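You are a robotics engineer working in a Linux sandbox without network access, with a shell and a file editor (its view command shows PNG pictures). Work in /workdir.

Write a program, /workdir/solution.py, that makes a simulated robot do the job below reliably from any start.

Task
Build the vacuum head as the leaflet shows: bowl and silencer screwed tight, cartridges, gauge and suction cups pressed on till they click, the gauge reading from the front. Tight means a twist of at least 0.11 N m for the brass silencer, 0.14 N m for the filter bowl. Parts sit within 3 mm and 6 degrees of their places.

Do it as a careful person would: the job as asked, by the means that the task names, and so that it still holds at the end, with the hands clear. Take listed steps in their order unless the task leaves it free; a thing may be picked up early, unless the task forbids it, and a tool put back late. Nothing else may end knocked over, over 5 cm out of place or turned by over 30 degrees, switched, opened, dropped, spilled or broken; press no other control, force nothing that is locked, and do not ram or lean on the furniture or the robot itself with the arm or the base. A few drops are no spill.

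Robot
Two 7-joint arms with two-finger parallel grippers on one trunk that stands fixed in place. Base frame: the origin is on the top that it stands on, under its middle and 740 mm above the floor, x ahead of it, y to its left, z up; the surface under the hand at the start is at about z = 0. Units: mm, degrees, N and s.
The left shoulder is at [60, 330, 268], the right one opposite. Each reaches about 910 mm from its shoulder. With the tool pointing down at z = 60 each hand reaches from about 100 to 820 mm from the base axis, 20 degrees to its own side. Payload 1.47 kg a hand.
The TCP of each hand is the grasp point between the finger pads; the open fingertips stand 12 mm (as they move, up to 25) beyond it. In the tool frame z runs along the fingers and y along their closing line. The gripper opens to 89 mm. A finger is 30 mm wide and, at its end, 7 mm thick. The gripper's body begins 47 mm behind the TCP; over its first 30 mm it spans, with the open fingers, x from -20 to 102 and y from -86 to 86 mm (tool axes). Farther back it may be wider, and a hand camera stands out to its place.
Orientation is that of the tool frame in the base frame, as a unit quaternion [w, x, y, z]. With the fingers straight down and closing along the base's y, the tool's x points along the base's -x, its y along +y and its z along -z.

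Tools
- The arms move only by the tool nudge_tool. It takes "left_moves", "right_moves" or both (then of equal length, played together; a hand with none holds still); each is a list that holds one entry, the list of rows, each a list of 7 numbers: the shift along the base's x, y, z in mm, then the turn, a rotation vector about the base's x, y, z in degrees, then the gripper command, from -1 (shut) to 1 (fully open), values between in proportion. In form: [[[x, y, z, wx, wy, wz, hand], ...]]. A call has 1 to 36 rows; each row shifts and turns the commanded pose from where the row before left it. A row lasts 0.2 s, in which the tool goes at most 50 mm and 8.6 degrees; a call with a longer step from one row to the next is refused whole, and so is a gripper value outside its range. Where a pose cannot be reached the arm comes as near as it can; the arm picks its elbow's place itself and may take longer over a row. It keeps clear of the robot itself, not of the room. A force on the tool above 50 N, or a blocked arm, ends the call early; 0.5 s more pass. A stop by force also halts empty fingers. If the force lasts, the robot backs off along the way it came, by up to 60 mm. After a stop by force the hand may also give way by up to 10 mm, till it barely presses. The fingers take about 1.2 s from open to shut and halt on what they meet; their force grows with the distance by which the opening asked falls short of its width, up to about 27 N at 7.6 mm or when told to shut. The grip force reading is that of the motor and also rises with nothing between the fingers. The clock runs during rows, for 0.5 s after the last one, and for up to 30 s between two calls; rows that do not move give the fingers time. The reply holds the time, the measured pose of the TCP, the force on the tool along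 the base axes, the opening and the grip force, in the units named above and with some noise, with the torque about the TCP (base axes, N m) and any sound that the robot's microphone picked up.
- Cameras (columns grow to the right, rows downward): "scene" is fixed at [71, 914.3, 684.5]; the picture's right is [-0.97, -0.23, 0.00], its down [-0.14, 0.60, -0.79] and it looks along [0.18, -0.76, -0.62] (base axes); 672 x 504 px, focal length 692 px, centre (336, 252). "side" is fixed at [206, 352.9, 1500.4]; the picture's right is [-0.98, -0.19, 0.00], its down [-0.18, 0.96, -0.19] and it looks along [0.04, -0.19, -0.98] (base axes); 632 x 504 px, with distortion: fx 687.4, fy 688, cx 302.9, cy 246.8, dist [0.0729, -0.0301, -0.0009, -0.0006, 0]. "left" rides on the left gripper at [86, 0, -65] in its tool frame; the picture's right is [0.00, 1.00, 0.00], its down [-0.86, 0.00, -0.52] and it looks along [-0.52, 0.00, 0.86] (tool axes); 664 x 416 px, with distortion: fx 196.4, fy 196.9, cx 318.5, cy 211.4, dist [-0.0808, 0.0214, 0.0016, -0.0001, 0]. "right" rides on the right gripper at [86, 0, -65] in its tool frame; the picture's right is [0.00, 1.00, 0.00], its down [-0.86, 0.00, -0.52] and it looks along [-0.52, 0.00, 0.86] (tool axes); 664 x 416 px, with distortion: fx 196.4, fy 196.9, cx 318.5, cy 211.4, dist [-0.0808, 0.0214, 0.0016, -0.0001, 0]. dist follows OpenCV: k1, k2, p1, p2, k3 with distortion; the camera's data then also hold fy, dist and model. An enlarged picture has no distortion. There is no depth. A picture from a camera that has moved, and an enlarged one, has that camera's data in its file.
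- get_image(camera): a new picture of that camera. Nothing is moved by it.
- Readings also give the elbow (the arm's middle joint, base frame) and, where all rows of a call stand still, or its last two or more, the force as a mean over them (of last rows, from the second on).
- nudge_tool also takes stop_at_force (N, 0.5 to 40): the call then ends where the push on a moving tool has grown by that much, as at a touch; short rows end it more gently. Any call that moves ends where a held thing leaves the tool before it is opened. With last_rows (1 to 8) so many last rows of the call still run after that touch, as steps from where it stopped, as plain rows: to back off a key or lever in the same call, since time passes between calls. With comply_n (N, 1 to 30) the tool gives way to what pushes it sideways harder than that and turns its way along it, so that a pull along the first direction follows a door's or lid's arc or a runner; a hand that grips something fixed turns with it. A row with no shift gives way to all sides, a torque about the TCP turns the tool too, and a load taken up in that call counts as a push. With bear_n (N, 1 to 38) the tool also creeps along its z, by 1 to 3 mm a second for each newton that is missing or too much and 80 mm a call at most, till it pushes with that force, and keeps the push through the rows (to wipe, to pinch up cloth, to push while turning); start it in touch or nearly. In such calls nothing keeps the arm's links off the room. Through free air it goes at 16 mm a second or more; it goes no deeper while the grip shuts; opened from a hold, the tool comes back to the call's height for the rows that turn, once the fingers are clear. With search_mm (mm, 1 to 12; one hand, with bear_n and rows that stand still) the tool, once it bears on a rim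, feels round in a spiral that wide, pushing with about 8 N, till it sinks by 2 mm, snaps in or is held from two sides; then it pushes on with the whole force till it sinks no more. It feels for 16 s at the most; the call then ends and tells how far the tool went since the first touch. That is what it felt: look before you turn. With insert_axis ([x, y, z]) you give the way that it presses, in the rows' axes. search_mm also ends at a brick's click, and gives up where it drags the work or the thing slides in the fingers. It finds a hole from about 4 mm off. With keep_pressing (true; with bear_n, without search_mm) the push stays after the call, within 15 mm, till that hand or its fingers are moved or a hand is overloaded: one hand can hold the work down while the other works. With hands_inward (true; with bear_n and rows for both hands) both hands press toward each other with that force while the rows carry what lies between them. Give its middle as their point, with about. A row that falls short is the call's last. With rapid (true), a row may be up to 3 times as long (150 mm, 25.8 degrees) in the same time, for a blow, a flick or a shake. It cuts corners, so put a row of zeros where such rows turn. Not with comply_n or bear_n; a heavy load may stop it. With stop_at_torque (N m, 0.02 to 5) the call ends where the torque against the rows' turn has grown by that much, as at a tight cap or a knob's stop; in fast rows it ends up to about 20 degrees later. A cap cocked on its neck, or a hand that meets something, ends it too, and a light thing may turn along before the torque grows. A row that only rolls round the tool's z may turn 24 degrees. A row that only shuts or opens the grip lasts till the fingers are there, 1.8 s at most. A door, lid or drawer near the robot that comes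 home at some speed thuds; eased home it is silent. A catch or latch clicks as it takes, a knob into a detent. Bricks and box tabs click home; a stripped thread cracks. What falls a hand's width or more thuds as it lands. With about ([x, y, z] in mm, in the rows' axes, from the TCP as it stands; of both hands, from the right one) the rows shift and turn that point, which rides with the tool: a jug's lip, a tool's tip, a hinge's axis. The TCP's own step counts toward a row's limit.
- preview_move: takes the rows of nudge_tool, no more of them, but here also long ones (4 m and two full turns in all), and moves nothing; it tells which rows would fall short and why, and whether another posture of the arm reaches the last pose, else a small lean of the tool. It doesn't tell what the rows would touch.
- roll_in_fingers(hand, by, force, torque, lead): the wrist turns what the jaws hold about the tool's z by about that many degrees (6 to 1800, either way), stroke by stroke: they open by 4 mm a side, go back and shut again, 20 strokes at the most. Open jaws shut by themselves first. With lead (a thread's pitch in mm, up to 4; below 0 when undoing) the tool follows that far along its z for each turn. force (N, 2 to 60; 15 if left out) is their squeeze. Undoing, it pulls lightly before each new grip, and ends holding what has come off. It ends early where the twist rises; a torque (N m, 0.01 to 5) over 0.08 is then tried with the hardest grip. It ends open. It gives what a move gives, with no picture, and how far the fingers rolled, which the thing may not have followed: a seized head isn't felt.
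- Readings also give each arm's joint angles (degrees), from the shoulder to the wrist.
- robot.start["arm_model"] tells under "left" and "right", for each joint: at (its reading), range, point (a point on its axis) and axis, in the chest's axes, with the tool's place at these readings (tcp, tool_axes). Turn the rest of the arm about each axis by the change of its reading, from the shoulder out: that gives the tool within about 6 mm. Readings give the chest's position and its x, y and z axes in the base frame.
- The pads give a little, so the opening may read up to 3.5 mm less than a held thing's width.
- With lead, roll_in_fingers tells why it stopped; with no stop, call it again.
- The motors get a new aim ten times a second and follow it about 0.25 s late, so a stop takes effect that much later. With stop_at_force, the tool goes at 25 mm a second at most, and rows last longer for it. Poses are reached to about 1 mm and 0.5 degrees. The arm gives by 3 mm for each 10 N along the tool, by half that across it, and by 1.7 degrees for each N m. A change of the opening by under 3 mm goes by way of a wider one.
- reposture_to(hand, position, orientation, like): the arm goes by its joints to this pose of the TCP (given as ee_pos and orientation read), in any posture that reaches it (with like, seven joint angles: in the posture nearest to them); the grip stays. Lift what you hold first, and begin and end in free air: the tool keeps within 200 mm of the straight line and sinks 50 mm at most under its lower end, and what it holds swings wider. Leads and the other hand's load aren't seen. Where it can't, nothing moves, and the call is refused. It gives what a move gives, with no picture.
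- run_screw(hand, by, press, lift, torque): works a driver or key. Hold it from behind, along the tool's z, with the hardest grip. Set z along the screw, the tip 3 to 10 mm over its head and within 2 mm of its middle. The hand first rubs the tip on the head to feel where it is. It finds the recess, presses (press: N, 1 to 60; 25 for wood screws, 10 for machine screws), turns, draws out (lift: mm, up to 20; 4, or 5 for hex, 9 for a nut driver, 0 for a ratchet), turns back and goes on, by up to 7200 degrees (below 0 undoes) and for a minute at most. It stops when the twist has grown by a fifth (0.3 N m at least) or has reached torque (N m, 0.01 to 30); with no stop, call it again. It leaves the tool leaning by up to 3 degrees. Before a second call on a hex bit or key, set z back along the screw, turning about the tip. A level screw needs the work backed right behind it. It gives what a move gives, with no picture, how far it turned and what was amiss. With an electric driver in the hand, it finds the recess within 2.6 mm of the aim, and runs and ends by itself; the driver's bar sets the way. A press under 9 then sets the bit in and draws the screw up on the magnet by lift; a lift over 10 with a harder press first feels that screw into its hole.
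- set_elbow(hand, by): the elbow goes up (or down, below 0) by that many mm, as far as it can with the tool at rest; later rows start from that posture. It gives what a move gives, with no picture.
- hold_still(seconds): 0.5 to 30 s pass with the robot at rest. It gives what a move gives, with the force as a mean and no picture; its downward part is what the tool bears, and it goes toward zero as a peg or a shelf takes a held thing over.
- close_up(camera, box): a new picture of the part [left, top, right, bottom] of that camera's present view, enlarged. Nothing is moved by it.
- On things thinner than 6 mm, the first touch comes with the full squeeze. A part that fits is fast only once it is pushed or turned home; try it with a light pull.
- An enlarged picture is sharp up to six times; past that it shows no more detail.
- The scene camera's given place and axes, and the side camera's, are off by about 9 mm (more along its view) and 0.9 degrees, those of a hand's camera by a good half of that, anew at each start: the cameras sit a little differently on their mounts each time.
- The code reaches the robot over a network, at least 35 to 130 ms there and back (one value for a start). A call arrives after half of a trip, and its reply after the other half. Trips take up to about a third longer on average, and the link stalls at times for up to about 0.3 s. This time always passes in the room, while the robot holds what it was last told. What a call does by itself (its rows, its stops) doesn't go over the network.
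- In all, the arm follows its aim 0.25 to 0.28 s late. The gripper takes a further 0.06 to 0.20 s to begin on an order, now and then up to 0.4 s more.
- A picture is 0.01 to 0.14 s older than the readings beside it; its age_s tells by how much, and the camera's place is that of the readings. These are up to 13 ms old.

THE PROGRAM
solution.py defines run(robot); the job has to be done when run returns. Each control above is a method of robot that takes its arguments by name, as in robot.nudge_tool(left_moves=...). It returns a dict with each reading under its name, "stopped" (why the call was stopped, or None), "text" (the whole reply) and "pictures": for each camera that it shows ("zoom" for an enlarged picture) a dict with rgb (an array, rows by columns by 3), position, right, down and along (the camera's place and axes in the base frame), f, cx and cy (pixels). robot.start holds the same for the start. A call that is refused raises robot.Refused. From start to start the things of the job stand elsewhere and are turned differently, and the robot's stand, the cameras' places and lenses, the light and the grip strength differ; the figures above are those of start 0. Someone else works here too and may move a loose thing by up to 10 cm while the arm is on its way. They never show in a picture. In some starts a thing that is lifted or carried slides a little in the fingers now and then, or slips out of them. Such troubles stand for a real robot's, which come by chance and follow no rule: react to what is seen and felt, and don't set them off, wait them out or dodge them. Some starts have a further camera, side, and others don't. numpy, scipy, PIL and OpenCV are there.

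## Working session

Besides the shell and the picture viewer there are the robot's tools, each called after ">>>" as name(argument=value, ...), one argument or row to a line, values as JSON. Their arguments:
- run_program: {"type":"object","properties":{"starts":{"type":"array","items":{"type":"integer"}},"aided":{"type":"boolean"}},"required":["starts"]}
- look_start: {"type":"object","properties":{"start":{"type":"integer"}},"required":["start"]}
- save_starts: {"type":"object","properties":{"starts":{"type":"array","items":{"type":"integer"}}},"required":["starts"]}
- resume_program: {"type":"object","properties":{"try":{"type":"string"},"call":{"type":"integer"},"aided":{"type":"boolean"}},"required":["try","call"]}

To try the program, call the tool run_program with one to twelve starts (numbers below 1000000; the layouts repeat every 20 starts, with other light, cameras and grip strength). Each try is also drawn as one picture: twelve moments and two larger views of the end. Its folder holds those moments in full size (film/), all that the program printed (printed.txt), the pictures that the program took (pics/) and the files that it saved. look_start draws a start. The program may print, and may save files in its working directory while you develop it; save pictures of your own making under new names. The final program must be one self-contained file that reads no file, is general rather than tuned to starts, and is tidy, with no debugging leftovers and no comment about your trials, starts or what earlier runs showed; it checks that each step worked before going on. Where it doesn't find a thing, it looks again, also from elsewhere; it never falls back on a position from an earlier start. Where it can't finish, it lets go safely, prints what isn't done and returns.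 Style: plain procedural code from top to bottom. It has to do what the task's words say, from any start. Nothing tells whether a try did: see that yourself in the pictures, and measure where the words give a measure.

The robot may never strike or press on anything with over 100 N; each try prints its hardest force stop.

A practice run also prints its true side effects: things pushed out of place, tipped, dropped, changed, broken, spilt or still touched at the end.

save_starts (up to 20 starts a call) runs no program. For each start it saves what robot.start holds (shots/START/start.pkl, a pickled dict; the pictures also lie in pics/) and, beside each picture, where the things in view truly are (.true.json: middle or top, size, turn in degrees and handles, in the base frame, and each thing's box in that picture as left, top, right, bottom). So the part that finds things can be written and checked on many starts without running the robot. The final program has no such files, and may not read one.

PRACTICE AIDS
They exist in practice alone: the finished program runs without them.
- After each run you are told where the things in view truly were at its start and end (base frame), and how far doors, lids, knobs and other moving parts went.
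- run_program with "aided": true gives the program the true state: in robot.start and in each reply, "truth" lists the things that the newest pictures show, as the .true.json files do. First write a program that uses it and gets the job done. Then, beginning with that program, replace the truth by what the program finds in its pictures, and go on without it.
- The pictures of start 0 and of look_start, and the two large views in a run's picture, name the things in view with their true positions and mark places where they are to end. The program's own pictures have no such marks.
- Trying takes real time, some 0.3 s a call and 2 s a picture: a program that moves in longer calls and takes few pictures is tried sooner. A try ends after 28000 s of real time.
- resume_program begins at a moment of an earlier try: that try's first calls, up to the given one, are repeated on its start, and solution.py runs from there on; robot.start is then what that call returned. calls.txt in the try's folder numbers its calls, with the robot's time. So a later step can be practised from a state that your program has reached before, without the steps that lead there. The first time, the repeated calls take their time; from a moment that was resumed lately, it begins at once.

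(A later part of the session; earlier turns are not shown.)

View /workdir/runs/020_start508/film.png

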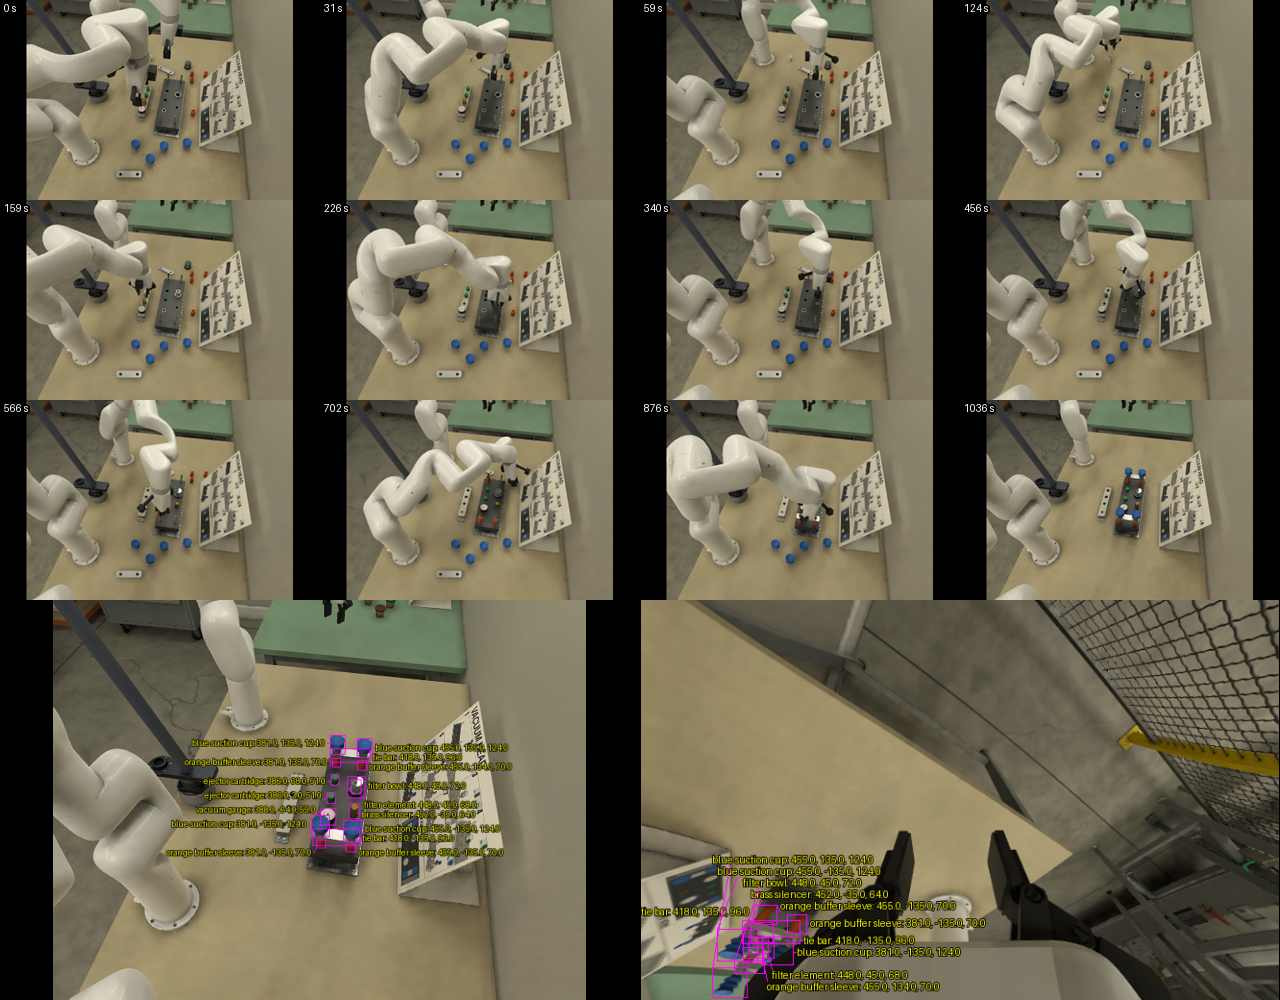

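>>> run_program(
  starts=[512,513,514,515,516,517,518,519],
  aided=false,
)

```text
start 512: the program ran to its end; ended at 969 s after 451 calls; force stops 0; side effects: none; picture: runs/021_start512/film.png
truly, at the start (base frame, mm): filter element middle [491.0, 250.0, 18.0], turned 88.0 degrees; orange buffer sleeve middle [551.0, -79.0, 20.0], turned -20.0 degrees; orange buffer sleeve middle [403.0, 370.0, 20.0], turned -147.0 degrees; orange buffer sleeve middle [516.0, 127.0, 20.0], turned -59.0 degrees; orange buffer sleeve middle [249.0, 271.0, 20.0], turned -129.0 degrees; tie bar middle [170.0, 173.0, 6.0], turned -39.0 degrees; tie bar middle [173.0, -121.0, 6.0], turned -106.0 degrees; ejector cartridge middle [259.0, 193.0, 22.0], turned -149.0 degrees; ejector cartridge middle [273.0, 30.0, 26.0], turned -90.0 degrees; brass silencer middle [273.0, -18.0, 34.0], turned -90.0 degrees; vacuum gauge middle [273.0, -74.0, 27.0], turned -90.0 degrees; filter bowl middle [416.0, 241.0, 22.0], turned -114.0 degrees; blue suction cup middle [371.0, -260.0, 21.0], turned -72.0 degrees; blue suction cup middle [379.0, -330.0, 21.0], turned -118.0 degrees; blue suction cup middle [452.0, -261.0, 21.0], turned -65.0 degrees; blue suction cup middle [474.0, -393.0, 21.0], turned 141.0 degrees
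truly, at the end (base frame, mm): filter element middle [448.0, 45.0, 68.0], turned 89.0 degrees; orange buffer sleeve middle [381.0, -135.0, 70.0], turned -19.0 degrees; orange buffer sleeve middle [455.0, -135.0, 70.0], turned -144.0 degrees; orange buffer sleeve middle [455.0, 135.0, 70.0], turned -57.0 degrees; orange buffer sleeve middle [381.0, 135.0, 70.0], turned -135.0 degrees; tie bar middle [418.0, 134.0, 96.0], turned 90.0 degrees; tie bar middle [418.0, -135.0, 96.0], turned -90.0 degrees; ejector cartridge middle [386.0, 68.0, 51.0], turned -149.0 degrees; ejector cartridge middle [386.0, 4.0, 51.0], turned -96.0 degrees; brass silencer middle [452.0, -35.0, 64.0], turned -87.0 degrees; vacuum gauge middle [388.0, -64.0, 55.0], turned -90.0 degrees; filter bowl middle [448.0, 45.0, 72.0], turned -109.0 degrees; blue suction cup middle [455.0, -135.0, 124.0], turned -76.0 degrees; blue suction cup middle [381.0, -135.0, 124.0], turned -113.0 degrees; blue suction cup middle [455.0, 135.0, 124.0], turned -67.0 degrees; blue suction cup middle [381.0, 135.0, 124.0], turned 139.0 degrees
retrying: the filter bowl has moved
the vacuum head is built

start 513: the program ran to its end; ended at 1003 s after 481 calls; force stops 0; side effects: none; picture: runs/021_start513/film.png
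truly, at the start (base frame, mm): filter element middle [227.0, 233.0, 18.0], turned -113.0 degrees; orange buffer sleeve middle [529.0, 380.0, 20.0], turned -149.0 degrees; orange buffer sleeve middle [306.0, 145.0, 20.0], turned 165.0 degrees; orange buffer sleeve middle [356.0, 184.0, 20.0], turned -166.0 degrees; orange buffer sleeve middle [480.0, 149.0, 20.0], turned -124.0 degrees; tie bar middle [359.0, 303.0, 6.0], turned -171.0 degrees; tie bar middle [172.0, -95.0, 6.0], turned 31.0 degrees; ejector cartridge middle [202.0, 113.0, 22.0], turned -127.0 degrees; ejector cartridge middle [273.0, -20.0, 26.0], turned -90.0 degrees; brass silencer middle [273.0, -68.0, 34.0], turned -90.0 degrees; vacuum gauge middle [273.0, -124.0, 27.0], turned -90.0 degrees; filter bowl middle [486.0, 313.0, 22.0], turned 137.0 degrees; blue suction cup middle [304.0, -289.0, 21.0], turned -93.0 degrees; blue suction cup middle [387.0, -295.0, 21.0], turned -125.0 degrees; blue suction cup middle [531.0, -313.0, 21.0], turned -108.0 degrees; blue suction cup middle [551.0, -393.0, 21.0], turned -119.0 degrees
truly, at the end (base frame, mm): filter element middle [448.0, -5.0, 68.0], turned -126.0 degrees; orange buffer sleeve middle [455.0, 85.0, 70.0], turned -152.0 degrees; orange buffer sleeve middle [381.0, 85.0, 70.0], turned 158.0 degrees; orange buffer sleeve middle [455.0, -185.0, 70.0], turned -165.0 degrees; orange buffer sleeve middle [381.0, -185.0, 70.0], turned -110.0 degrees; tie bar middle [418.0, 85.0, 96.0], turned 90.0 degrees; tie bar middle [418.0, -185.0, 96.0], turned 90.0 degrees; ejector cartridge middle [386.0, 18.0, 51.0], turned -121.0 degrees; ejector cartridge middle [386.0, -46.0, 51.0], turned -86.0 degrees; brass silencer middle [452.0, -85.0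, 64.0], turned -104.0 degrees; vacuum gauge middle [388.0, -114.0, 55.0], turned -91.0 degrees; filter bowl middle [448.0, -5.0, 72.0], turned 139.0 degrees; blue suction cup middle [381.0, -185.0, 124.0], turned -100.0 degrees; blue suction cup middle [455.0, -185.0, 124.0], turned -120.0 degrees; blue suction cup middle [455.0, 85.0, 124.0], turned -107.0 degrees; blue suction cup middle [381.0, 85.0, 124.0], turned -104.0 degrees
retrying: the tie bar has moved
the vacuum head is built

start 514: the program ran to its end; ended at 967 s after 470 calls; force stops 0; side effects: none; picture: runs/021_start514/film.png
truly, at the start (base frame, mm): filter element middle [228.0, 254.0, 18.0], turned -36.0 degrees; orange buffer sleeve middle [298.0, 527.0, 20.0], turned 133.0 degrees; orange buffer sleeve middle [393.0, 326.0, 20.0], turned 131.0 degrees; orange buffer sleeve middle [211.0, 311.0, 20.0], turned 164.0 degrees; orange buffer sleeve middle [456.0, 440.0, 20.0], turned 92.0 degrees; tie bar middle [168.0, 138.0, 6.0], turned -162.0 degrees; tie bar middle [147.0, -21.0, 6.0], turned 131.0 degrees; ejector cartridge middle [279.0, 255.0, 10.0], turned 176.0 degrees; ejector cartridge middle [273.0, 130.0, 26.0], turned -90.0 degrees; brass silencer middle [273.0, 82.0, 34.0], turned -90.0 degrees; vacuum gauge middle [273.0, 26.0, 27.0], turned -90.0 degrees; filter bowl middle [474.0, 364.0, 22.0], turned -164.0 degrees; blue suction cup middle [301.0, -126.0, 21.0], turned -78.0 degrees; blue suction cup middle [333.0, -244.0, 21.0], turned -84.0 degrees; blue suction cup middle [403.0, -144.0, 21.0], turned -63.0 degrees; blue suction cup middle [423.0, -243.0, 21.0], turned -145.0 degrees
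truly, at the end (base frame, mm): filter element middle [448.0, 145.0, 68.0], turned -31.0 degrees; orange buffer sleeve middle [381.0, 235.0, 70.0], turned 130.0 degrees; orange buffer sleeve middle [455.0, -35.0, 70.0], turned 133.0 degrees; orange buffer sleeve middle [455.0, 235.0, 70.0], turned 140.0 degrees; orange buffer sleeve middle [381.0, -35.0, 70.0], turned 92.0 degrees; tie bar middle [418.0, -35.0, 96.0], turned -91.0 degrees; tie bar middle [418.0, 235.0, 96.0], turned 90.0 degrees; ejector cartridge middle [386.0, 104.0, 51.0], turned 64.0 degrees; ejector cartridge middle [386.0, 168.0, 51.0], turned -82.0 degrees; brass silencer middle [452.0, 65.0, 64.0], turned -87.0 degrees; vacuum gauge middle [388.0, 36.0, 55.0], turned -91.0 degrees; filter bowl middle [448.0, 145.0, 72.0], turned -163.0 degrees; blue suction cup middle [381.0, 235.0, 124.0], turned -77.0 degrees; blue suction cup middle [455.0, -35.0, 124.0], turned -84.0 degrees; blue suction cup middle [455.0, 235.0, 124.0], turned -62.0 degrees; blue suction cup middle [381.0, -35.0, 124.0], turned -139.0 degrees
the vacuum head is built

start 515: the program ran to its end; ended at 887 s after 438 calls; force stops 0; side effects: none; picture: runs/021_start515/film.png
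truly, at the start (base frame, mm): filter element middle [233.0, 162.0, 18.0], turned 126.0 degrees; orange buffer sleeve middle [403.0, 223.0, 20.0], turned -167.0 degrees; orange buffer sleeve middle [175.0, -9.0, 20.0], turned -162.0 degrees; orange buffer sleeve middle [450.0, 245.0, 20.0], turned -94.0 degrees; orange buffer sleeve middle [353.0, 438.0, 20.0], turned -19.0 degrees; tie bar middle [233.0, 398.0, 6.0], turned 144.0 degrees; tie bar middle [180.0, -161.0, 6.0], turned -158.0 degrees; ejector cartridge middle [325.0, 164.0, 22.0], turned -8.0 degrees; ejector cartridge middle [273.0, 30.0, 26.0], turned -90.0 degrees; brass silencer middle [273.0, -18.0, 34.0], turned -90.0 degrees; vacuum gauge middle [273.0, -74.0, 27.0], turned -90.0 degrees; filter bowl middle [428.0, 370.0, 22.0], turned -134.0 degrees; blue suction cup middle [316.0, -211.0, 21.0], turned -70.0 degrees; blue suction cup middle [375.0, -372.0, 21.0], turned -53.0 degrees; blue suction cup middle [512.0, -238.0, 21.0], turned -75.0 degrees; blue suction cup middle [420.0, -249.0, 21.0], turned -51.0 degrees
truly, at the end (base frame, mm): filter element middle [448.0, 45.0, 68.0], turned 123.0 degrees; orange buffer sleeve middle [455.0, -135.0, 70.0], turned -166.0 degrees; orange buffer sleeve middle [381.0, -135.0, 70.0], turned -168.0 degrees; orange buffer sleeve middle [381.0, 135.0, 70.0], turned -86.0 degrees; orange buffer sleeve middle [455.0, 135.0, 70.0], turned -25.0 degrees; tie bar middle [418.0, -135.0, 96.0], turned 90.0 degrees; tie bar middle [418.0, 135.0, 96.0], turned -90.0 degrees; ejector cartridge middle [386.0, 68.0, 51.0], turned -39.0 degrees; ejector cartridge middle [386.0, 4.0, 51.0], turned -93.0 degrees; brass silencer middle [452.0, -35.0, 64.0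], turned -86.0 degrees; vacuum gauge middle [388.0, -64.0, 55.0], turned -90.0 degrees; filter bowl middle [448.0, 45.0, 72.0], turned -132.0 degrees; blue suction cup middle [455.0, 135.0, 124.0], turned -69.0 degrees; blue suction cup middle [381.0, -135.0, 124.0], turned -51.0 degrees; blue suction cup middle [381.0, 135.0, 124.0], turned -75.0 degrees; blue suction cup middle [455.0, -135.0, 124.0], turned -53.0 degrees
the vacuum head is built

start 516: the program ran to its end; ended at 947 s after 460 calls; force stops 0; side effects: none; picture: runs/021_start516/film.png
truly, at the start (base frame, mm): filter element middle [262.0, 147.0, 18.0], turned -6.0 degrees; orange buffer sleeve middle [586.0, 203.0, 20.0], turned 165.0 degrees; orange buffer sleeve middle [205.0, 290.0, 20.0], turned 139.0 degrees; orange buffer sleeve middle [214.0, 116.0, 20.0], turned 147.0 degrees; orange buffer sleeve middle [534.0, 92.0, 20.0], turned -150.0 degrees; tie bar middle [331.0, 234.0, 6.0], turned -103.0 degrees; tie bar middle [442.0, -438.0, 6.0], turned -93.0 degrees; ejector cartridge middle [273.0, 28.0, 26.0], turned -90.0 degrees; ejector cartridge middle [273.0, -20.0, 26.0], turned -90.0 degrees; brass silencer middle [273.0, -68.0, 34.0], turned -90.0 degrees; vacuum gauge middle [273.0, -124.0, 27.0], turned -90.0 degrees; filter bowl middle [452.0, 192.0, 22.0], turned 69.0 degrees; blue suction cup middle [341.0, -325.0, 21.0], turned -112.0 degrees; blue suction cup middle [335.0, -399.0, 21.0], turned -81.0 degrees; blue suction cup middle [472.0, -315.0, 21.0], turned 2.0 degrees; blue suction cup middle [432.0, -375.0, 21.0], turned -100.0 degrees
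truly, at the end (base frame, mm): filter element middle [448.0, -5.0, 68.0], turned -5.0 degrees; orange buffer sleeve middle [381.0, 85.0, 70.0], turned 135.0 degrees; orange buffer sleeve middle [455.0, 85.0, 70.0], turned 139.0 degrees; orange buffer sleeve middle [455.0, -185.0, 70.0], turned 140.0 degrees; orange buffer sleeve middle [381.0, -185.0, 70.0], turned -147.0 degrees; tie bar middle [418.0, 85.0, 96.0], turned 90.0 degrees; tie bar middle [418.0, -185.0, 96.0], turned -90.0 degrees; ejector cartridge middle [386.0, 18.0, 51.0], turned -93.0 degrees; ejector cartridge middle [386.0, -46.0, 51.0], turned -91.0 degrees; brass silencer middle [452.0, -85.0, 64.0], turned -87.0 degrees; vacuum gauge middle [388.0, -114.0, 55.0], turned -90.0 degrees; filter bowl middle [448.0, -5.0, 72.0], turned 15.0 degrees; blue suction cup middle [381.0, -185.0, 124.0], turned -115.0 degrees; blue suction cup middle [455.0, -185.0, 124.0], turned -81.0 degrees; blue suction cup middle [455.0, 85.0, 124.0], turned 2.0 degrees; blue suction cup middle [381.0, 85.0, 124.0], turned -101.0 degrees
retrying: the right arm was stopped: stopped in row 3 (right hand): the held thing left the tool; the commanded pose is now the measured one
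the vacuum head is built

start 517: the program ran to its end; ended at 951 s after 453 calls; force stops 0; side effects: none; picture: runs/021_start517/film.png
truly, at the start (base frame, mm): filter element middle [331.0, 55.0, 18.0], turned 34.0 degrees; orange buffer sleeve middle [483.0, 257.0, 20.0], turned 153.0 degrees; orange buffer sleeve middle [206.0, 154.0, 20.0], turned 122.0 degrees; orange buffer sleeve middle [304.0, 457.0, 20.0], turned -134.0 degrees; orange buffer sleeve middle [408.0, 391.0, 20.0], turned -159.0 degrees; tie bar middle [170.0, 66.0, 6.0], turned 156.0 degrees; tie bar middle [197.0, -145.0, 6.0], turned 70.0 degrees; ejector cartridge middle [273.0, 78.0, 26.0], turned -90.0 degrees; ejector cartridge middle [273.0, 30.0, 26.0], turned -90.0 degrees; brass silencer middle [273.0, -18.0, 34.0], turned -90.0 degrees; vacuum gauge middle [273.0, -74.0, 27.0], turned -90.0 degrees; filter bowl middle [460.0, 324.0, 22.0], turned -113.0 degrees; blue suction cup middle [398.0, -241.0, 21.0], turned -56.0 degrees; blue suction cup middle [279.0, -291.0, 21.0], turned -105.0 degrees; blue suction cup middle [550.0, -223.0, 21.0], turned -123.0 degrees; blue suction cup middle [403.0, -379.0, 21.0], turned 16.0 degrees
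truly, at the end (base frame, mm): filter element middle [448.0, 45.0, 68.0], turned 37.0 degrees; orange buffer sleeve middle [381.0, -135.0, 70.0], turned 145.0 degrees; orange buffer sleeve middle [455.0, -135.0, 70.0], turned 130.0 degrees; orange buffer sleeve middle [455.0, 135.0, 70.0], turned -124.0 degrees; orange buffer sleeve middle [381.0, 135.0, 70.0], turned -158.0 degrees; tie bar middle [418.0, -135.0, 96.0], turned 90.0 degrees; tie bar middle [418.0, 135.0, 96.0], turned 90.0 degrees; ejector cartridge middle [386.0, 68.0, 51.0], turned -75.0 degrees; ejector cartridge middle [386.0, 4.0, 51.0], turned -90.0 degrees; brass silencer middle [452.0, -35.0, 64.0], turned -86.0 degrees; vacuum gauge middle [388.0, -64.0, 55.0], turned -90.0 degrees; filter bowl middle [448.0, 45.0, 72.0], turned -109.0 degrees; blue suction cup middle [381.0, 135.0, 124.0], turned -51.0 degrees; blue suction cup middle [381.0, -135.0, 124.0], turned -101.0 degrees; blue suction cup middle [455.0, 135.0, 124.0], turned -130.0 degrees; blue suction cup middle [455.0, -135.0, 124.0], turned 16.0 degrees
retrying: the sleeve has moved
the vacuum head is built

start 518: the program ran to its end; ended at 975 s after 522 calls; force stops 0; side effects: none; picture: runs/021_start518/film.png
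truly, at the start (base frame, mm): filter element middle [516.0, 24.0, 18.0], turned -128.0 degrees; orange buffer sleeve middle [658.0, 355.0, 20.0], turned 135.0 degrees; orange buffer sleeve middle [420.0, 348.0, 20.0], turned 40.0 degrees; orange buffer sleeve middle [285.0, 343.0, 20.0], turned -41.0 degrees; orange buffer sleeve middle [187.0, 232.0, 20.0], turned -5.0 degrees; tie bar middle [172.0, 48.0, 6.0], turned 44.0 degrees; tie bar middle [298.0, -241.0, 6.0], turned -94.0 degrees; ejector cartridge middle [241.0, 235.0, 22.0], turned -73.0 degrees; ejector cartridge middle [273.0, 80.0, 26.0], turned -90.0 degrees; brass silencer middle [273.0, 32.0, 34.0], turned -90.0 degrees; vacuum gauge middle [273.0, -24.0, 27.0], turned -90.0 degrees; filter bowl middle [457.0, 447.0, 22.0], turned 152.0 degrees; blue suction cup middle [326.0, -180.0, 21.0], turned -157.0 degrees; blue suction cup middle [397.0, -230.0, 21.0], turned -61.0 degrees; blue suction cup middle [489.0, -208.0, 21.0], turned -65.0 degrees; blue suction cup middle [595.0, -276.0, 21.0], turned -94.0 degrees
truly, at the end (base frame, mm): filter element middle [448.0, 95.0, 68.0], turned -101.0 degrees; orange buffer sleeve middle [381.0, -85.0, 70.0], turned 119.0 degrees; orange buffer sleeve middle [455.0, -85.0, 70.0], turned 47.0 degrees; orange buffer sleeve middle [381.0, 185.0, 70.0], turned -13.0 degrees; orange buffer sleeve middle [455.0, 185.0, 70.0], turned -8.0 degrees; tie bar middle [418.0, 185.0, 96.0], turned 90.0 degrees; tie bar middle [418.0, -85.0, 96.0], turned -90.0 degrees; ejector cartridge middle [386.0, 118.0, 51.0], turned -81.0 degrees; ejector cartridge middle [386.0, 54.0, 51.0], turned -89.0 degrees; brass silencer middle [452.0, 15.0, 64.0], turned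 -109.0 degrees; vacuum gauge middle [388.0, -14.0, 55.0], turned -91.0 degrees; filter bowl middle [448.0, 95.0, 72.0], turned 156.0 degrees; blue suction cup middle [455.0, 185.0, 124.0], turned -153.0 degrees; blue suction cup middle [381.0, 185.0, 124.0], turned -60.0 degrees; blue suction cup middle [381.0, -85.0, 124.0], turned -69.0 degrees; blue suction cup middle [455.0, -85.0, 124.0], turned -96.0 degrees
retrying: the hand touched something on its way to the tie bar
the vacuum head is built

start 519: the program ran to its end; ended at 933 s after 480 calls; force stops 0; side effects: none; picture: runs/021_start519/film.png
truly, at the start (base frame, mm): filter element middle [401.0, 238.0, 18.0], turned -160.0 degrees; orange buffer sleeve middle [573.0, 309.0, 20.0], turned -92.0 degrees; orange buffer sleeve middle [638.0, 209.0, 20.0], turned -170.0 degrees; orange buffer sleeve middle [553.0, 222.0, 20.0], turned 0.0 degrees; orange buffer sleeve middle [187.0, 213.0, 20.0], turned -178.0 degrees; tie bar middle [190.0, 85.0, 6.0], turned -144.0 degrees; tie bar middle [251.0, -270.0, 6.0], turned 96.0 degrees; ejector cartridge middle [273.0, 28.0, 26.0], turned -90.0 degrees; ejector cartridge middle [273.0, -20.0, 26.0], turned -90.0 degrees; brass silencer middle [273.0, -68.0, 34.0], turned -90.0 degrees; vacuum gauge middle [283.0, -159.0, 27.0], turned -10.0 degrees; filter bowl middle [492.0, 255.0, 22.0], turned -145.0 degrees; blue suction cup middle [371.0, -301.0, 21.0], turned -58.0 degrees; blue suction cup middle [321.0, -385.0, 21.0], turned -89.0 degrees; blue suction cup middle [500.0, -281.0, 21.0], turned -97.0 degrees; blue suction cup middle [500.0, -342.0, 21.0], turned -81.0 degrees
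truly, at the end (base frame, mm): filter element middle [448.0, -5.0, 68.0], turned -166.0 degrees; orange buffer sleeve middle [381.0, 85.0, 70.0], turned -94.0 degrees; orange buffer sleeve middle [455.0, -185.0, 70.0], turned -165.0 degrees; orange buffer sleeve middle [381.0, -185.0, 70.0], turned -5.0 degrees; orange buffer sleeve middle [455.0, 85.0, 70.0], turned 176.0 degrees; tie bar middle [418.0, -185.0, 96.0], turned 90.0 degrees; tie bar middle [418.0, 84.0, 96.0], turned 90.0 degrees; ejector cartridge middle [386.0, 18.0, 51.0], turned -76.0 degrees; ejector cartridge middle [386.0, -46.0, 51.0], turned -93.0 degrees; brass silencer middle [452.0, -85.0, 64.0], turned -86.0 degrees; vacuum gauge middle [388.0, -114.0, 55.0], turned -90.0 degrees; filter bowl middle [448.0, -5.0, 72.0], turned -149.0 degrees; blue suction cup middle [455.0, -185.0, 124.0], turned -52.0 degrees; blue suction cup middle [381.0, -185.0, 124.0], turned -86.0 degrees; blue suction cup middle [455.0, 85.0, 124.0], turned -94.0 degrees; blue suction cup middle [381.0, 85.0, 124.0], turned -87.0 degrees
retrying: the sleeve is not as it was
the vacuum head is built
```

```bash
cd /workdir && wc -l src/*.py && sed -n 1,420p solution.py
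```

```text
  256 src/10_motion.py
   76 src/20_camera.py
   96 src/25_edges.py
   79 src/30_block.py
  126 src/35_parts.py
  143 src/40_room.py
  311 src/45_finding.py
   99 src/50_travel.py
  162 src/55_survey.py
  267 src/60_planning.py
  168 src/70_handling.py
  176 src/80_fitting.py
  114 src/90_main.py
 2073 total
"""Builds the vacuum head with two arms, guided by the hand cameras and the wrist force.

Units are mm, degrees and N. A pose is a 4 x 4 matrix in the base frame. A part's own frame
has its origin in the middle of its foot and its z along its axis.
"""
from types import SimpleNamespace

import cv2
import numpy as np
from scipy.ndimage import gaussian_filter1d, map_coordinates
from scipy.optimize import least_squares
from scipy.spatial.transform import Rotation

HANDS = ("left", "right")
SIDE = {"left": 1.0, "right": -1.0}
OTHER = {"left": "right", "right": "left"}
UP = np.array([0.0, 0.0, 1.0])
FULL_GAP = 89.0

cell = SimpleNamespace()  # the robot, its last reply and all that is known about the table


class Trouble(Exception):
    """A step did not work out; the caller looks again and retries."""


# ---------------------------------------------------------------- geometry

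def unit(v):
    return v / np.maximum(np.linalg.norm(v, axis=-1, keepdims=True), 1e-9)


def wrap(angle):
    return (angle + 180.0) % 360.0 - 180.0


def heading(v):
    return np.degrees(np.arctan2(v[1], v[0]))


def level(angle):
    """The level unit vector with this heading."""
    return np.array([np.cos(np.radians(angle)), np.sin(np.radians(angle)), 0.0])


def frame(origin=(0, 0, 0), yaw=0.0, tilt=0.0):
    """A pose turned by yaw about the vertical, whose z leans by tilt toward its own x."""
    c, s = np.cos(np.radians(yaw)), np.sin(np.radians(yaw))
    ct, st = np.cos(np.radians(tilt)), np.sin(np.radians(tilt))
    return np.array([[c * ct, -s, c * st, origin[0]],
                     [s * ct, c, s * st, origin[1]],
                     [-st, 0.0, ct, origin[2]],
                     [0.0, 0.0, 0.0, 1.0]])


def tool_frame(origin, yaw, pitch=0.0):
    """Fingers down, camera side toward yaw; a positive pitch raises the camera side."""
    return frame(origin, yaw, -pitch) @ np.diag([1.0, -1.0, -1.0, 1.0])


def yaw_and_pitch(tool):
    yaw = heading(-tool[:3, 1]) - 90.0
    return wrap(yaw), np.degrees(np.arctan2(tool[:3, 2] @ level(yaw), -tool[2, 2]))


def apply(pose, points):
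    return np.asarray(points, float) @ pose[:3, :3].T + pose[:3, 3]


def shifted(pose, by):
    moved = pose.copy()
    moved[:3, 3] += by
    return moved


def at_height(pose, z):
    return shifted(pose, UP * (z - pose[2, 3]))


def turn_between(a, b):
    return Rotation.from_matrix(b[:3, :3] @ a[:3, :3].T).as_rotvec(degrees=True)


# ---------------------------------------------------------------- arms

UPPER_ARM, FOREARM, FOREARM_SKEW, WRIST_OFFSET, WRIST_TO_TCP = 297.7, 351.2, 0.226, 76.0, 247.0


def finger_reach(gap):
    """How far the fingertips stand beyond the TCP at this opening."""
    return np.sqrt(55.0 ** 2 - (gap / 2 - 9.0) ** 2) - 29.9


def posture(hand, tool):
    """The arm for this tool pose with the elbow straight up; span is from shoulder to wrist."""
    shoulder, axis = cell.shoulder[hand], tool[:3, 2]
    behind = tool[:3, 3] - WRIST_TO_TCP * axis
    elbow = shoulder + UP * 100.0
    for _ in range(4):
        inward = unit(np.cross(axis, np.cross(elbow - behind, axis)))
        arm = behind + WRIST_OFFSET * inward - shoulder
        span = np.linalg.norm(arm)
        cos = np.clip((UPPER_ARM ** 2 + span ** 2 - FOREARM ** 2) / (2 * UPPER_ARM * span), -1, 1)
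        above = unit(np.cross(arm, np.cross(UP, arm)))
        elbow = shoulder + UPPER_ARM * (cos * arm / span + np.sqrt(1 - cos ** 2) * above)
    forearm = unit(shoulder + arm - elbow)
    roll_axis = unit(forearm - FOREARM_SKEW * unit(np.cross(forearm, np.cross(above, forearm))))
    return SimpleNamespace(span=span, elbow=elbow, wrist=shoulder + arm, bend=np.degrees(np.arccos(roll_axis @ axis)),
                           last_joint=np.degrees(np.arctan2(inward @ tool[:3, 1], -inward @ tool[:3, 0])))


def measured(hand):
    w, x, y, z = cell.reply[hand + "_orientation"]
    pose = np.eye(4)
    pose[:3, :3] = Rotation.from_quat([x, y, z, w]).as_matrix()
    pose[:3, 3] = cell.reply[hand + "_ee_pos"]
    return pose


def finger_gap(hand):
    return cell.reply[hand + "_finger_gap"]


def rows_through(start, poses, gap):
    grip = float(np.clip(2 * gap / FULL_GAP - 1, -1, 1))
    return [[*map(float, b[:3, 3] - a[:3, 3]), *map(float, turn_between(a, b)), grip]
            for a, b in zip([start, *poses], poses)]


def command(control, **arguments):
    """Calls one of the robot's moving controls and keeps its reply. False if it was stopped."""
    try:
        cell.reply = getattr(cell.robot, control)(**arguments)
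    except cell.robot.Refused as refusal:
        raise Trouble("%s was refused: %s" % (control, refusal))
    cell.heard += str(cell.reply.get("heard") or "")
    return not cell.reply["stopped"]


def follow(hand, poses, gap=None, **options):
    """Runs the tool through the poses, one to a row. False if it was stopped on the way."""
    if gap is not None:
        cell.gap[hand] = gap
    for first in range(0, len(poses), 35):
        some = poses[max(first - 1, 0):first + 35]
        rows = rows_through(cell.aim[hand], some, cell.gap[hand])
        through = command("nudge_tool", **{hand + "_moves": [rows]}, **options)
        real = measured(hand)
        astray = max(np.linalg.norm((real - some[-1])[:3, 3]) / 4.0, np.linalg.norm(turn_between(real, some[-1])) / 2.0)
        cell.aim[hand] = real if astray > 1.0 or not through or "bear_n" in options else some[-1]
        if not through or astray > 3.0 and first + 35 < len(poses):
            return False
    return True


def line(start, end, step):
    """Poses along a straight line, with no row longer than step."""
    shift, turn = end[:3, 3] - start[:3, 3], turn_between(start, end)
    count = int(np.ceil(max(np.linalg.norm(shift) / step, np.linalg.norm(turn) / 6.0, 1e-3)))
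    poses = []
    for share in np.arange(1, count + 1) / count:
        pose = shifted(start, share * shift)
        pose[:3, :3] = Rotation.from_rotvec(share * turn, degrees=True).as_matrix() @ start[:3, :3]
        poses.append(pose)
    return poses


def glide(hand, goal, step=25.0, gap=None, **options):
    return follow(hand, line(cell.aim[hand], goal, step), gap, **options)


def settle(hand, goal):
    """Takes up an error with which the arm has reached a pose."""
    for _ in range(3):
        error = goal[:3, 3] - measured(hand)[:3, 3]
        if np.linalg.norm(error[:2]) < 1.0 and abs(error[2]) < 1.5:
            return
        follow(hand, [shifted(goal, cell.aim[hand][:3, 3] - goal[:3, 3] + 0.6 * np.clip(error, -8, 8))])


def lift_elbow(hand):
    """Brings the elbow back on top; left to drift aside, it would run a shoulder joint to its end."""
    if np.linalg.norm(cell.reply[hand + "_elbow"] - posture(hand, cell.aim[hand]).elbow) > 90.0:
        command("set_elbow", hand=hand, by=300.0)


def set_gap(hand, gap):
    follow(hand, [cell.aim[hand]], gap)


def crossing(hand, start, end, step):
    """Poses from start to end that keep off the arm's own column and within its wrist's range."""
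    (yaw0, pitch0), (yaw1, pitch1) = yaw_and_pitch(start), yaw_and_pitch(end)
    column = cell.shoulder[hand] * [1, 1, 0]

    def pose_at(share, turn):
        pose = tool_frame(start[:3, 3] + share * (end - start)[:3, 3], yaw0 + share * turn,
                          pitch0 + share * (pitch1 - pitch0))
        for back in (0.0, WRIST_TO_TCP):
            first, last, out = ((apply(p, UP * -back) - column) * [1, 1, 0] for p in (start, end, pose))
            least = min((1 - share) * np.linalg.norm(first) + share * np.linalg.norm(last), 240.0)
            pose = shifted(pose, unit(out) * max(least - np.linalg.norm(out), 0.0))
        return pose

    def last_joint_after(turn):
        angles = [posture(hand, pose_at(share, turn)).last_joint for share in np.linspace(0, 1, 13)]
        reading = -SIDE[hand] * cell.reply[hand + "_joint angles"][6]
        here = np.allclose(start[:2], cell.aim[hand][:2])
        return abs((reading + wrap(angles[0] - reading) if here else angles[0]) + wrap(np.diff(angles)).sum())

    short = wrap(yaw1 - yaw0)
    turn = min((short, short - np.copysign(360.0, short)), key=last_joint_after)
    track = np.array([pose_at(share, turn)[:3, 3] for share in np.linspace(0, 1, 13)])
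    longest = 12 * np.linalg.norm(np.diff(track, axis=0), axis=1).max()
    count = int(np.ceil(max(longest / step, np.hypot(turn, pitch1 - pitch0) / 7.5, 1e-3)))
    pace = np.array([0.4] + [1.0] * count + [0.4]) if count > 2 else np.ones(count)
    return [pose_at(share, turn) for share in np.cumsum(pace) / pace.sum()]


def route(hand, start, goal, height, step):
    """Straight up to the height, across, and straight down to the goal."""
    over_start = at_height(start, max(start[2, 3], height))
    over_goal = at_height(goal, max(goal[2, 3], height))
    poses = line(start, over_start, 20.0) if height > start[2, 3] else []
    poses += crossing(hand, over_start, over_goal, step)
    return poses + (line(over_goal, goal, 20.0) if height > goal[2, 3] else [])


def reachable(hand, poses):
    """Asks the robot whether the arm can follow these poses from where it is."""
    some = poses[::-1][::int(np.ceil(len(poses) / 36))][::-1]
    rows = rows_through(cell.aim[hand], some, cell.gap[hand])
    try:
        reply = cell.robot.preview_move(**{hand + "_moves": [rows]})
    except cell.robot.Refused:
        return False
    return "fall short" not in reply["text"]


def connect(robot):
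    cell.robot, cell.reply, cell.heard = robot, robot.start, ""
    chest = np.array(robot.start["chest position"])
    cell.shoulder = {hand: chest + robot.start["arm_model"][hand]["point"][1] for hand in HANDS}
    cell.aim = {hand: measured(hand) for hand in HANDS}
    cell.gap = {hand: FULL_GAP for hand in HANDS}
    cell.holding = {hand: None for hand in HANDS}
    cell.lens = {hand: robot.start["pictures"][hand] for hand in HANDS}
    cell.mount_error = {hand: np.zeros(7) for hand in HANDS}
    cell.camera_in_tool = {hand: np.linalg.inv(measured(hand)) @ view_of(hand, cell.lens[hand]).nominal
                           for hand in HANDS}
    cell.table_colour = {hand: table_colour(view_of(hand, cell.lens[hand])) for hand in HANDS}
    cell.block, cell.block_for, cell.leaflet, cell.searches = None, {}, None, 0
    cell.hand, cell.tangled, cell.parts, cell.fitted = "right", set(), [], []
    cell.bad_grips, cell.strokes, cell.dead_ends, cell.hints, cell.empty_spots = [], [], [], [], []


# ---------------------------------------------------------------- cameras

def view_of(hand, picture):
    """A hand camera's picture with the tool's pose at that moment."""
    pose = np.eye(4)
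    axes = np.column_stack([picture["right"], picture["down"], picture["along"]])
    pose[:3, :3] = Rotation.from_matrix(axes).as_matrix()
    pose[:3, 3] = picture["position"]
    return SimpleNamespace(hand=hand, rgb=picture["rgb"], nominal=pose, tool=measured(hand),
                           gap=finger_gap(hand), f=picture["f"], dist=picture.get("dist"),
                           centre=np.array([picture["cx"], picture["cy"]]), cache={})


def camera_pose(view, error=None):
    """The camera's pose with its mounting error (shift, turn, focal length in %) taken out."""
    error = cell.mount_error[view.hand] if error is None else error
    mount = np.eye(4)
    mount[:3, :3] = cv2.Rodrigues(np.radians(error[3:6]))[0]
    mount[:3, 3] = error[:3]
    return view.nominal @ mount, view.f * (1 + error[6] / 100)


def lens_gain(view, flat):
    if view.dist is None:
        return 1.0
    r2 = (flat ** 2).sum(-1, keepdims=True)
    return 1 + view.dist[0] * r2 + view.dist[1] * r2 ** 2


def project(view, points, error=None):
    pose, f = camera_pose(view, error)
    local = (np.asarray(points, float) - pose[:3, 3]) @ pose[:3, :3]
    flat = local[..., :2] / np.maximum(local[..., 2:], 1.0)
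    return view.centre + f * flat * lens_gain(view, flat)


def on_plane(view, pixels, z):
    """Where the rays through these pixels meet the level plane at height z."""
    pose, f = camera_pose(view)
    bent = flat = (np.asarray(pixels, float) - view.centre) / f
    for _ in range(0 if view.dist is None else 12):
        flat = bent / lens_gain(view, flat)
    rays = np.concatenate([flat, np.ones_like(flat[..., :1])], -1) @ pose[:3, :3].T
    return pose[:3, 3] + rays * (z - pose[2, 3]) / np.minimum(rays[..., 2:], -1e-3)


def pixels_per_mm(view, point):
    pose, f = camera_pose(view)
    return f / max((point - pose[:3, 3]) @ pose[:3, 2], 1.0)


def in_picture(view, pixels, margin=1):
    rows, columns = view.rgb.shape[:2]
    return ((pixels >= margin) & (pixels < np.array([columns, rows]) - 1 - margin)).all(-1)


def sample(image, pixels):
    return map_coordinates(image, [pixels[..., 1], pixels[..., 0]], order=1, mode="nearest")


def nearest(image, pixels):
    columns = np.clip(pixels[..., 0] + 0.5, 0, image.shape[1] - 1).astype(int)
    return image[np.clip(pixels[..., 1] + 0.5, 0, image.shape[0] - 1).astype(int), columns]


def look(hand, target, radius):
    """An enlarged picture that holds a ball of this radius round the target."""
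    whole = view_of(hand, cell.lens[hand])
    whole.nominal = measured(hand) @ cell.camera_in_tool[hand]
    rows, columns = whole.rgb.shape[:2]
    half = np.clip(radius * pixels_per_mm(whole, target), rows / 12, rows / 2) * np.array([columns / rows, 1])
    middle = np.clip(project(whole, target), half, np.array([columns, rows]) - half)
    reply = cell.robot.close_up(camera=hand, box=[*map(float, middle - half), *map(float, middle + half)])
    return view_of(hand, reply["pictures"]["zoom"])


# ---------------------------------------------------------------- colours and edges

def log_colour(rgb):
    """Brightness, red over green and blue over green, as logarithms."""
    red, green, blue = np.moveaxis(np.log(np.asarray(rgb, np.float32) + 5.0), -1, 0)
    return np.stack([(red + green + blue) / 3, red - green, blue - green], -1)


def table_colour(view):
    """The commonest warm colour in the picture."""
    colours = log_colour(view.rgb[::3, ::3]).reshape(-1, 3)
    warmth = colours[:, 1] - colours[:, 2]
    return np.median(colours[warmth > np.percentile(warmth, 80) - 0.12], axis=0)


def against_table(view):
    """Each pixel's log colour less that of the table near it, so that the light drops out."""
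    colours = log_colour(cv2.GaussianBlur(view.rgb, (0, 0), 0.8)) - cell.table_colour[view.hand]
    small = colours[::4, ::4]
    table = ((np.abs(small) < [0.6, 0.06, 0.07]).all(-1, keepdims=True)).astype(np.float32)
    near = cv2.GaussianBlur(small * table, (0, 0), 12) / (cv2.GaussianBlur(table, (0, 0), 12)[..., None] + 0.05)
    return colours - cv2.resize(near, colours.shape[1::-1])


def colour_mask(view, name):
    """The pixels that have this colour."""
    if name not in view.cache:
        light, red, blue = np.moveaxis(against_table(view), -1, 0)
        cool, dull = blue - red, (red > -0.25) & (blue < 0.5)
        view.cache.update(
            blue=(blue > 0.45) & (red < -0.2),
            orange=red > 0.28,
            green=(red < -0.25) & (blue < 0.2),
            brass=(cool < -0.12) & (red < 0.28),
            plain=dull & ((cool > 0.07) | (cool > -0.03) & (light < -0.8)),
            metal=dull & (cool > 0.12) & (light > -0.9),
            pale=dull & (cool > 0.035) & (light > -0.6),
            shaded=dull & ((cool > 0.035) | (cool > -0.035) & (light < -0.08)) & (light > -0.6),
            bright=dull & (cool > 0.07) & (light > -0.2),
            dark=dull & (light < -0.55))
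    return view.cache[name]


def contrast(view):
    """Brightness and two colour differences, in parts of the table's brightness."""
    if "contrast" not in view.cache:
        red, green, blue = np.moveaxis(view.rgb.astype(np.float32), -1, 0)
        channels = np.stack([(red + green + blue) / 3, 1.5 * (red - green), red + green - 2 * blue])
        view.cache["contrast"] = channels / np.float32(np.exp(cell.table_colour[view.hand][0]))
    return view.cache["contrast"]


def edge_strength(view, pixels, normals, blur):
    """From 0 to 1: how clearly an edge with that normal runs through each pixel."""
    if ("edges", blur) not in view.cache:
        smooth = np.array([cv2.GaussianBlur(channel, (0, 0), blur) for channel in contrast(view)])
        down, right = np.gradient(smooth * np.float32(2.5 * np.hypot(blur, 1.0)), axis=(1, 2))
        view.cache["edges", blur] = np.dstack([(right * right).sum(0), (right * down).sum(0),
                                               (down * down).sum(0)])
    xx, xy, yy = np.moveaxis(nearest(view.cache["edges", blur], pixels), -1, 0)
    across = xx * normals[..., 0] ** 2 + 2 * xy * normals[..., 0] * normals[..., 1] + yy * normals[..., 1] ** 2
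    across, along = np.sqrt(np.abs(across)), np.sqrt(np.abs(xx + yy - across))
    return np.clip((across - 1.5 * along) / (across + 0.05), 0.0, 1.0)


def picture_normals(view, points, tangents):
    """The pixels of points on an outline, and the outline's normals there."""
    pixels = project(view, points)
    along = unit(project(view, points + 0.1 * tangents) - pixels)
    return pixels, along[..., ::-1] * [1, -1]


def nearest_edges(view, pixels, normals, reach):
    """Along each normal, the strongest edge within about this many pixels, and its weight."""
    steps = np.linspace(-1.0, 1.0, 41) * (reach + 3.0)
    lines = pixels[:, None] + steps[:, None] * normals[:, None]
    spacing = steps[1] - steps[0]
    slopes = [gaussian_filter1d(sample(channel, lines), max(0.9 / spacing, 1.0), order=1, mode="nearest")
              for channel in contrast(view)]
    slope = np.linalg.norm(slopes, axis=0) / spacing
    peaks = (slope[:, 1:-1] >= slope[:, :-2]) & (slope[:, 1:-1] > slope[:, 2:])
    merit = peaks * np.minimum(slope[:, 1:-1], 0.08) * np.exp(-(steps[1:-1] / reach) ** 2)
    rows, best = np.arange(len(pixels)), merit.argmax(1) + 1
    before, peak, after = (slope[rows, best + k] for k in (-1, 0, 1))
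    between = np.clip(0.5 * (after - before) / np.maximum(2 * peak - before - after, 1e-9), -0.5, 0.5)
    weight = np.minimum(merit.max(1) / 0.025, 1.0) * in_picture(view, pixels, reach)
    return pixels + (steps[best] + between * spacing)[:, None] * normals, weight
```

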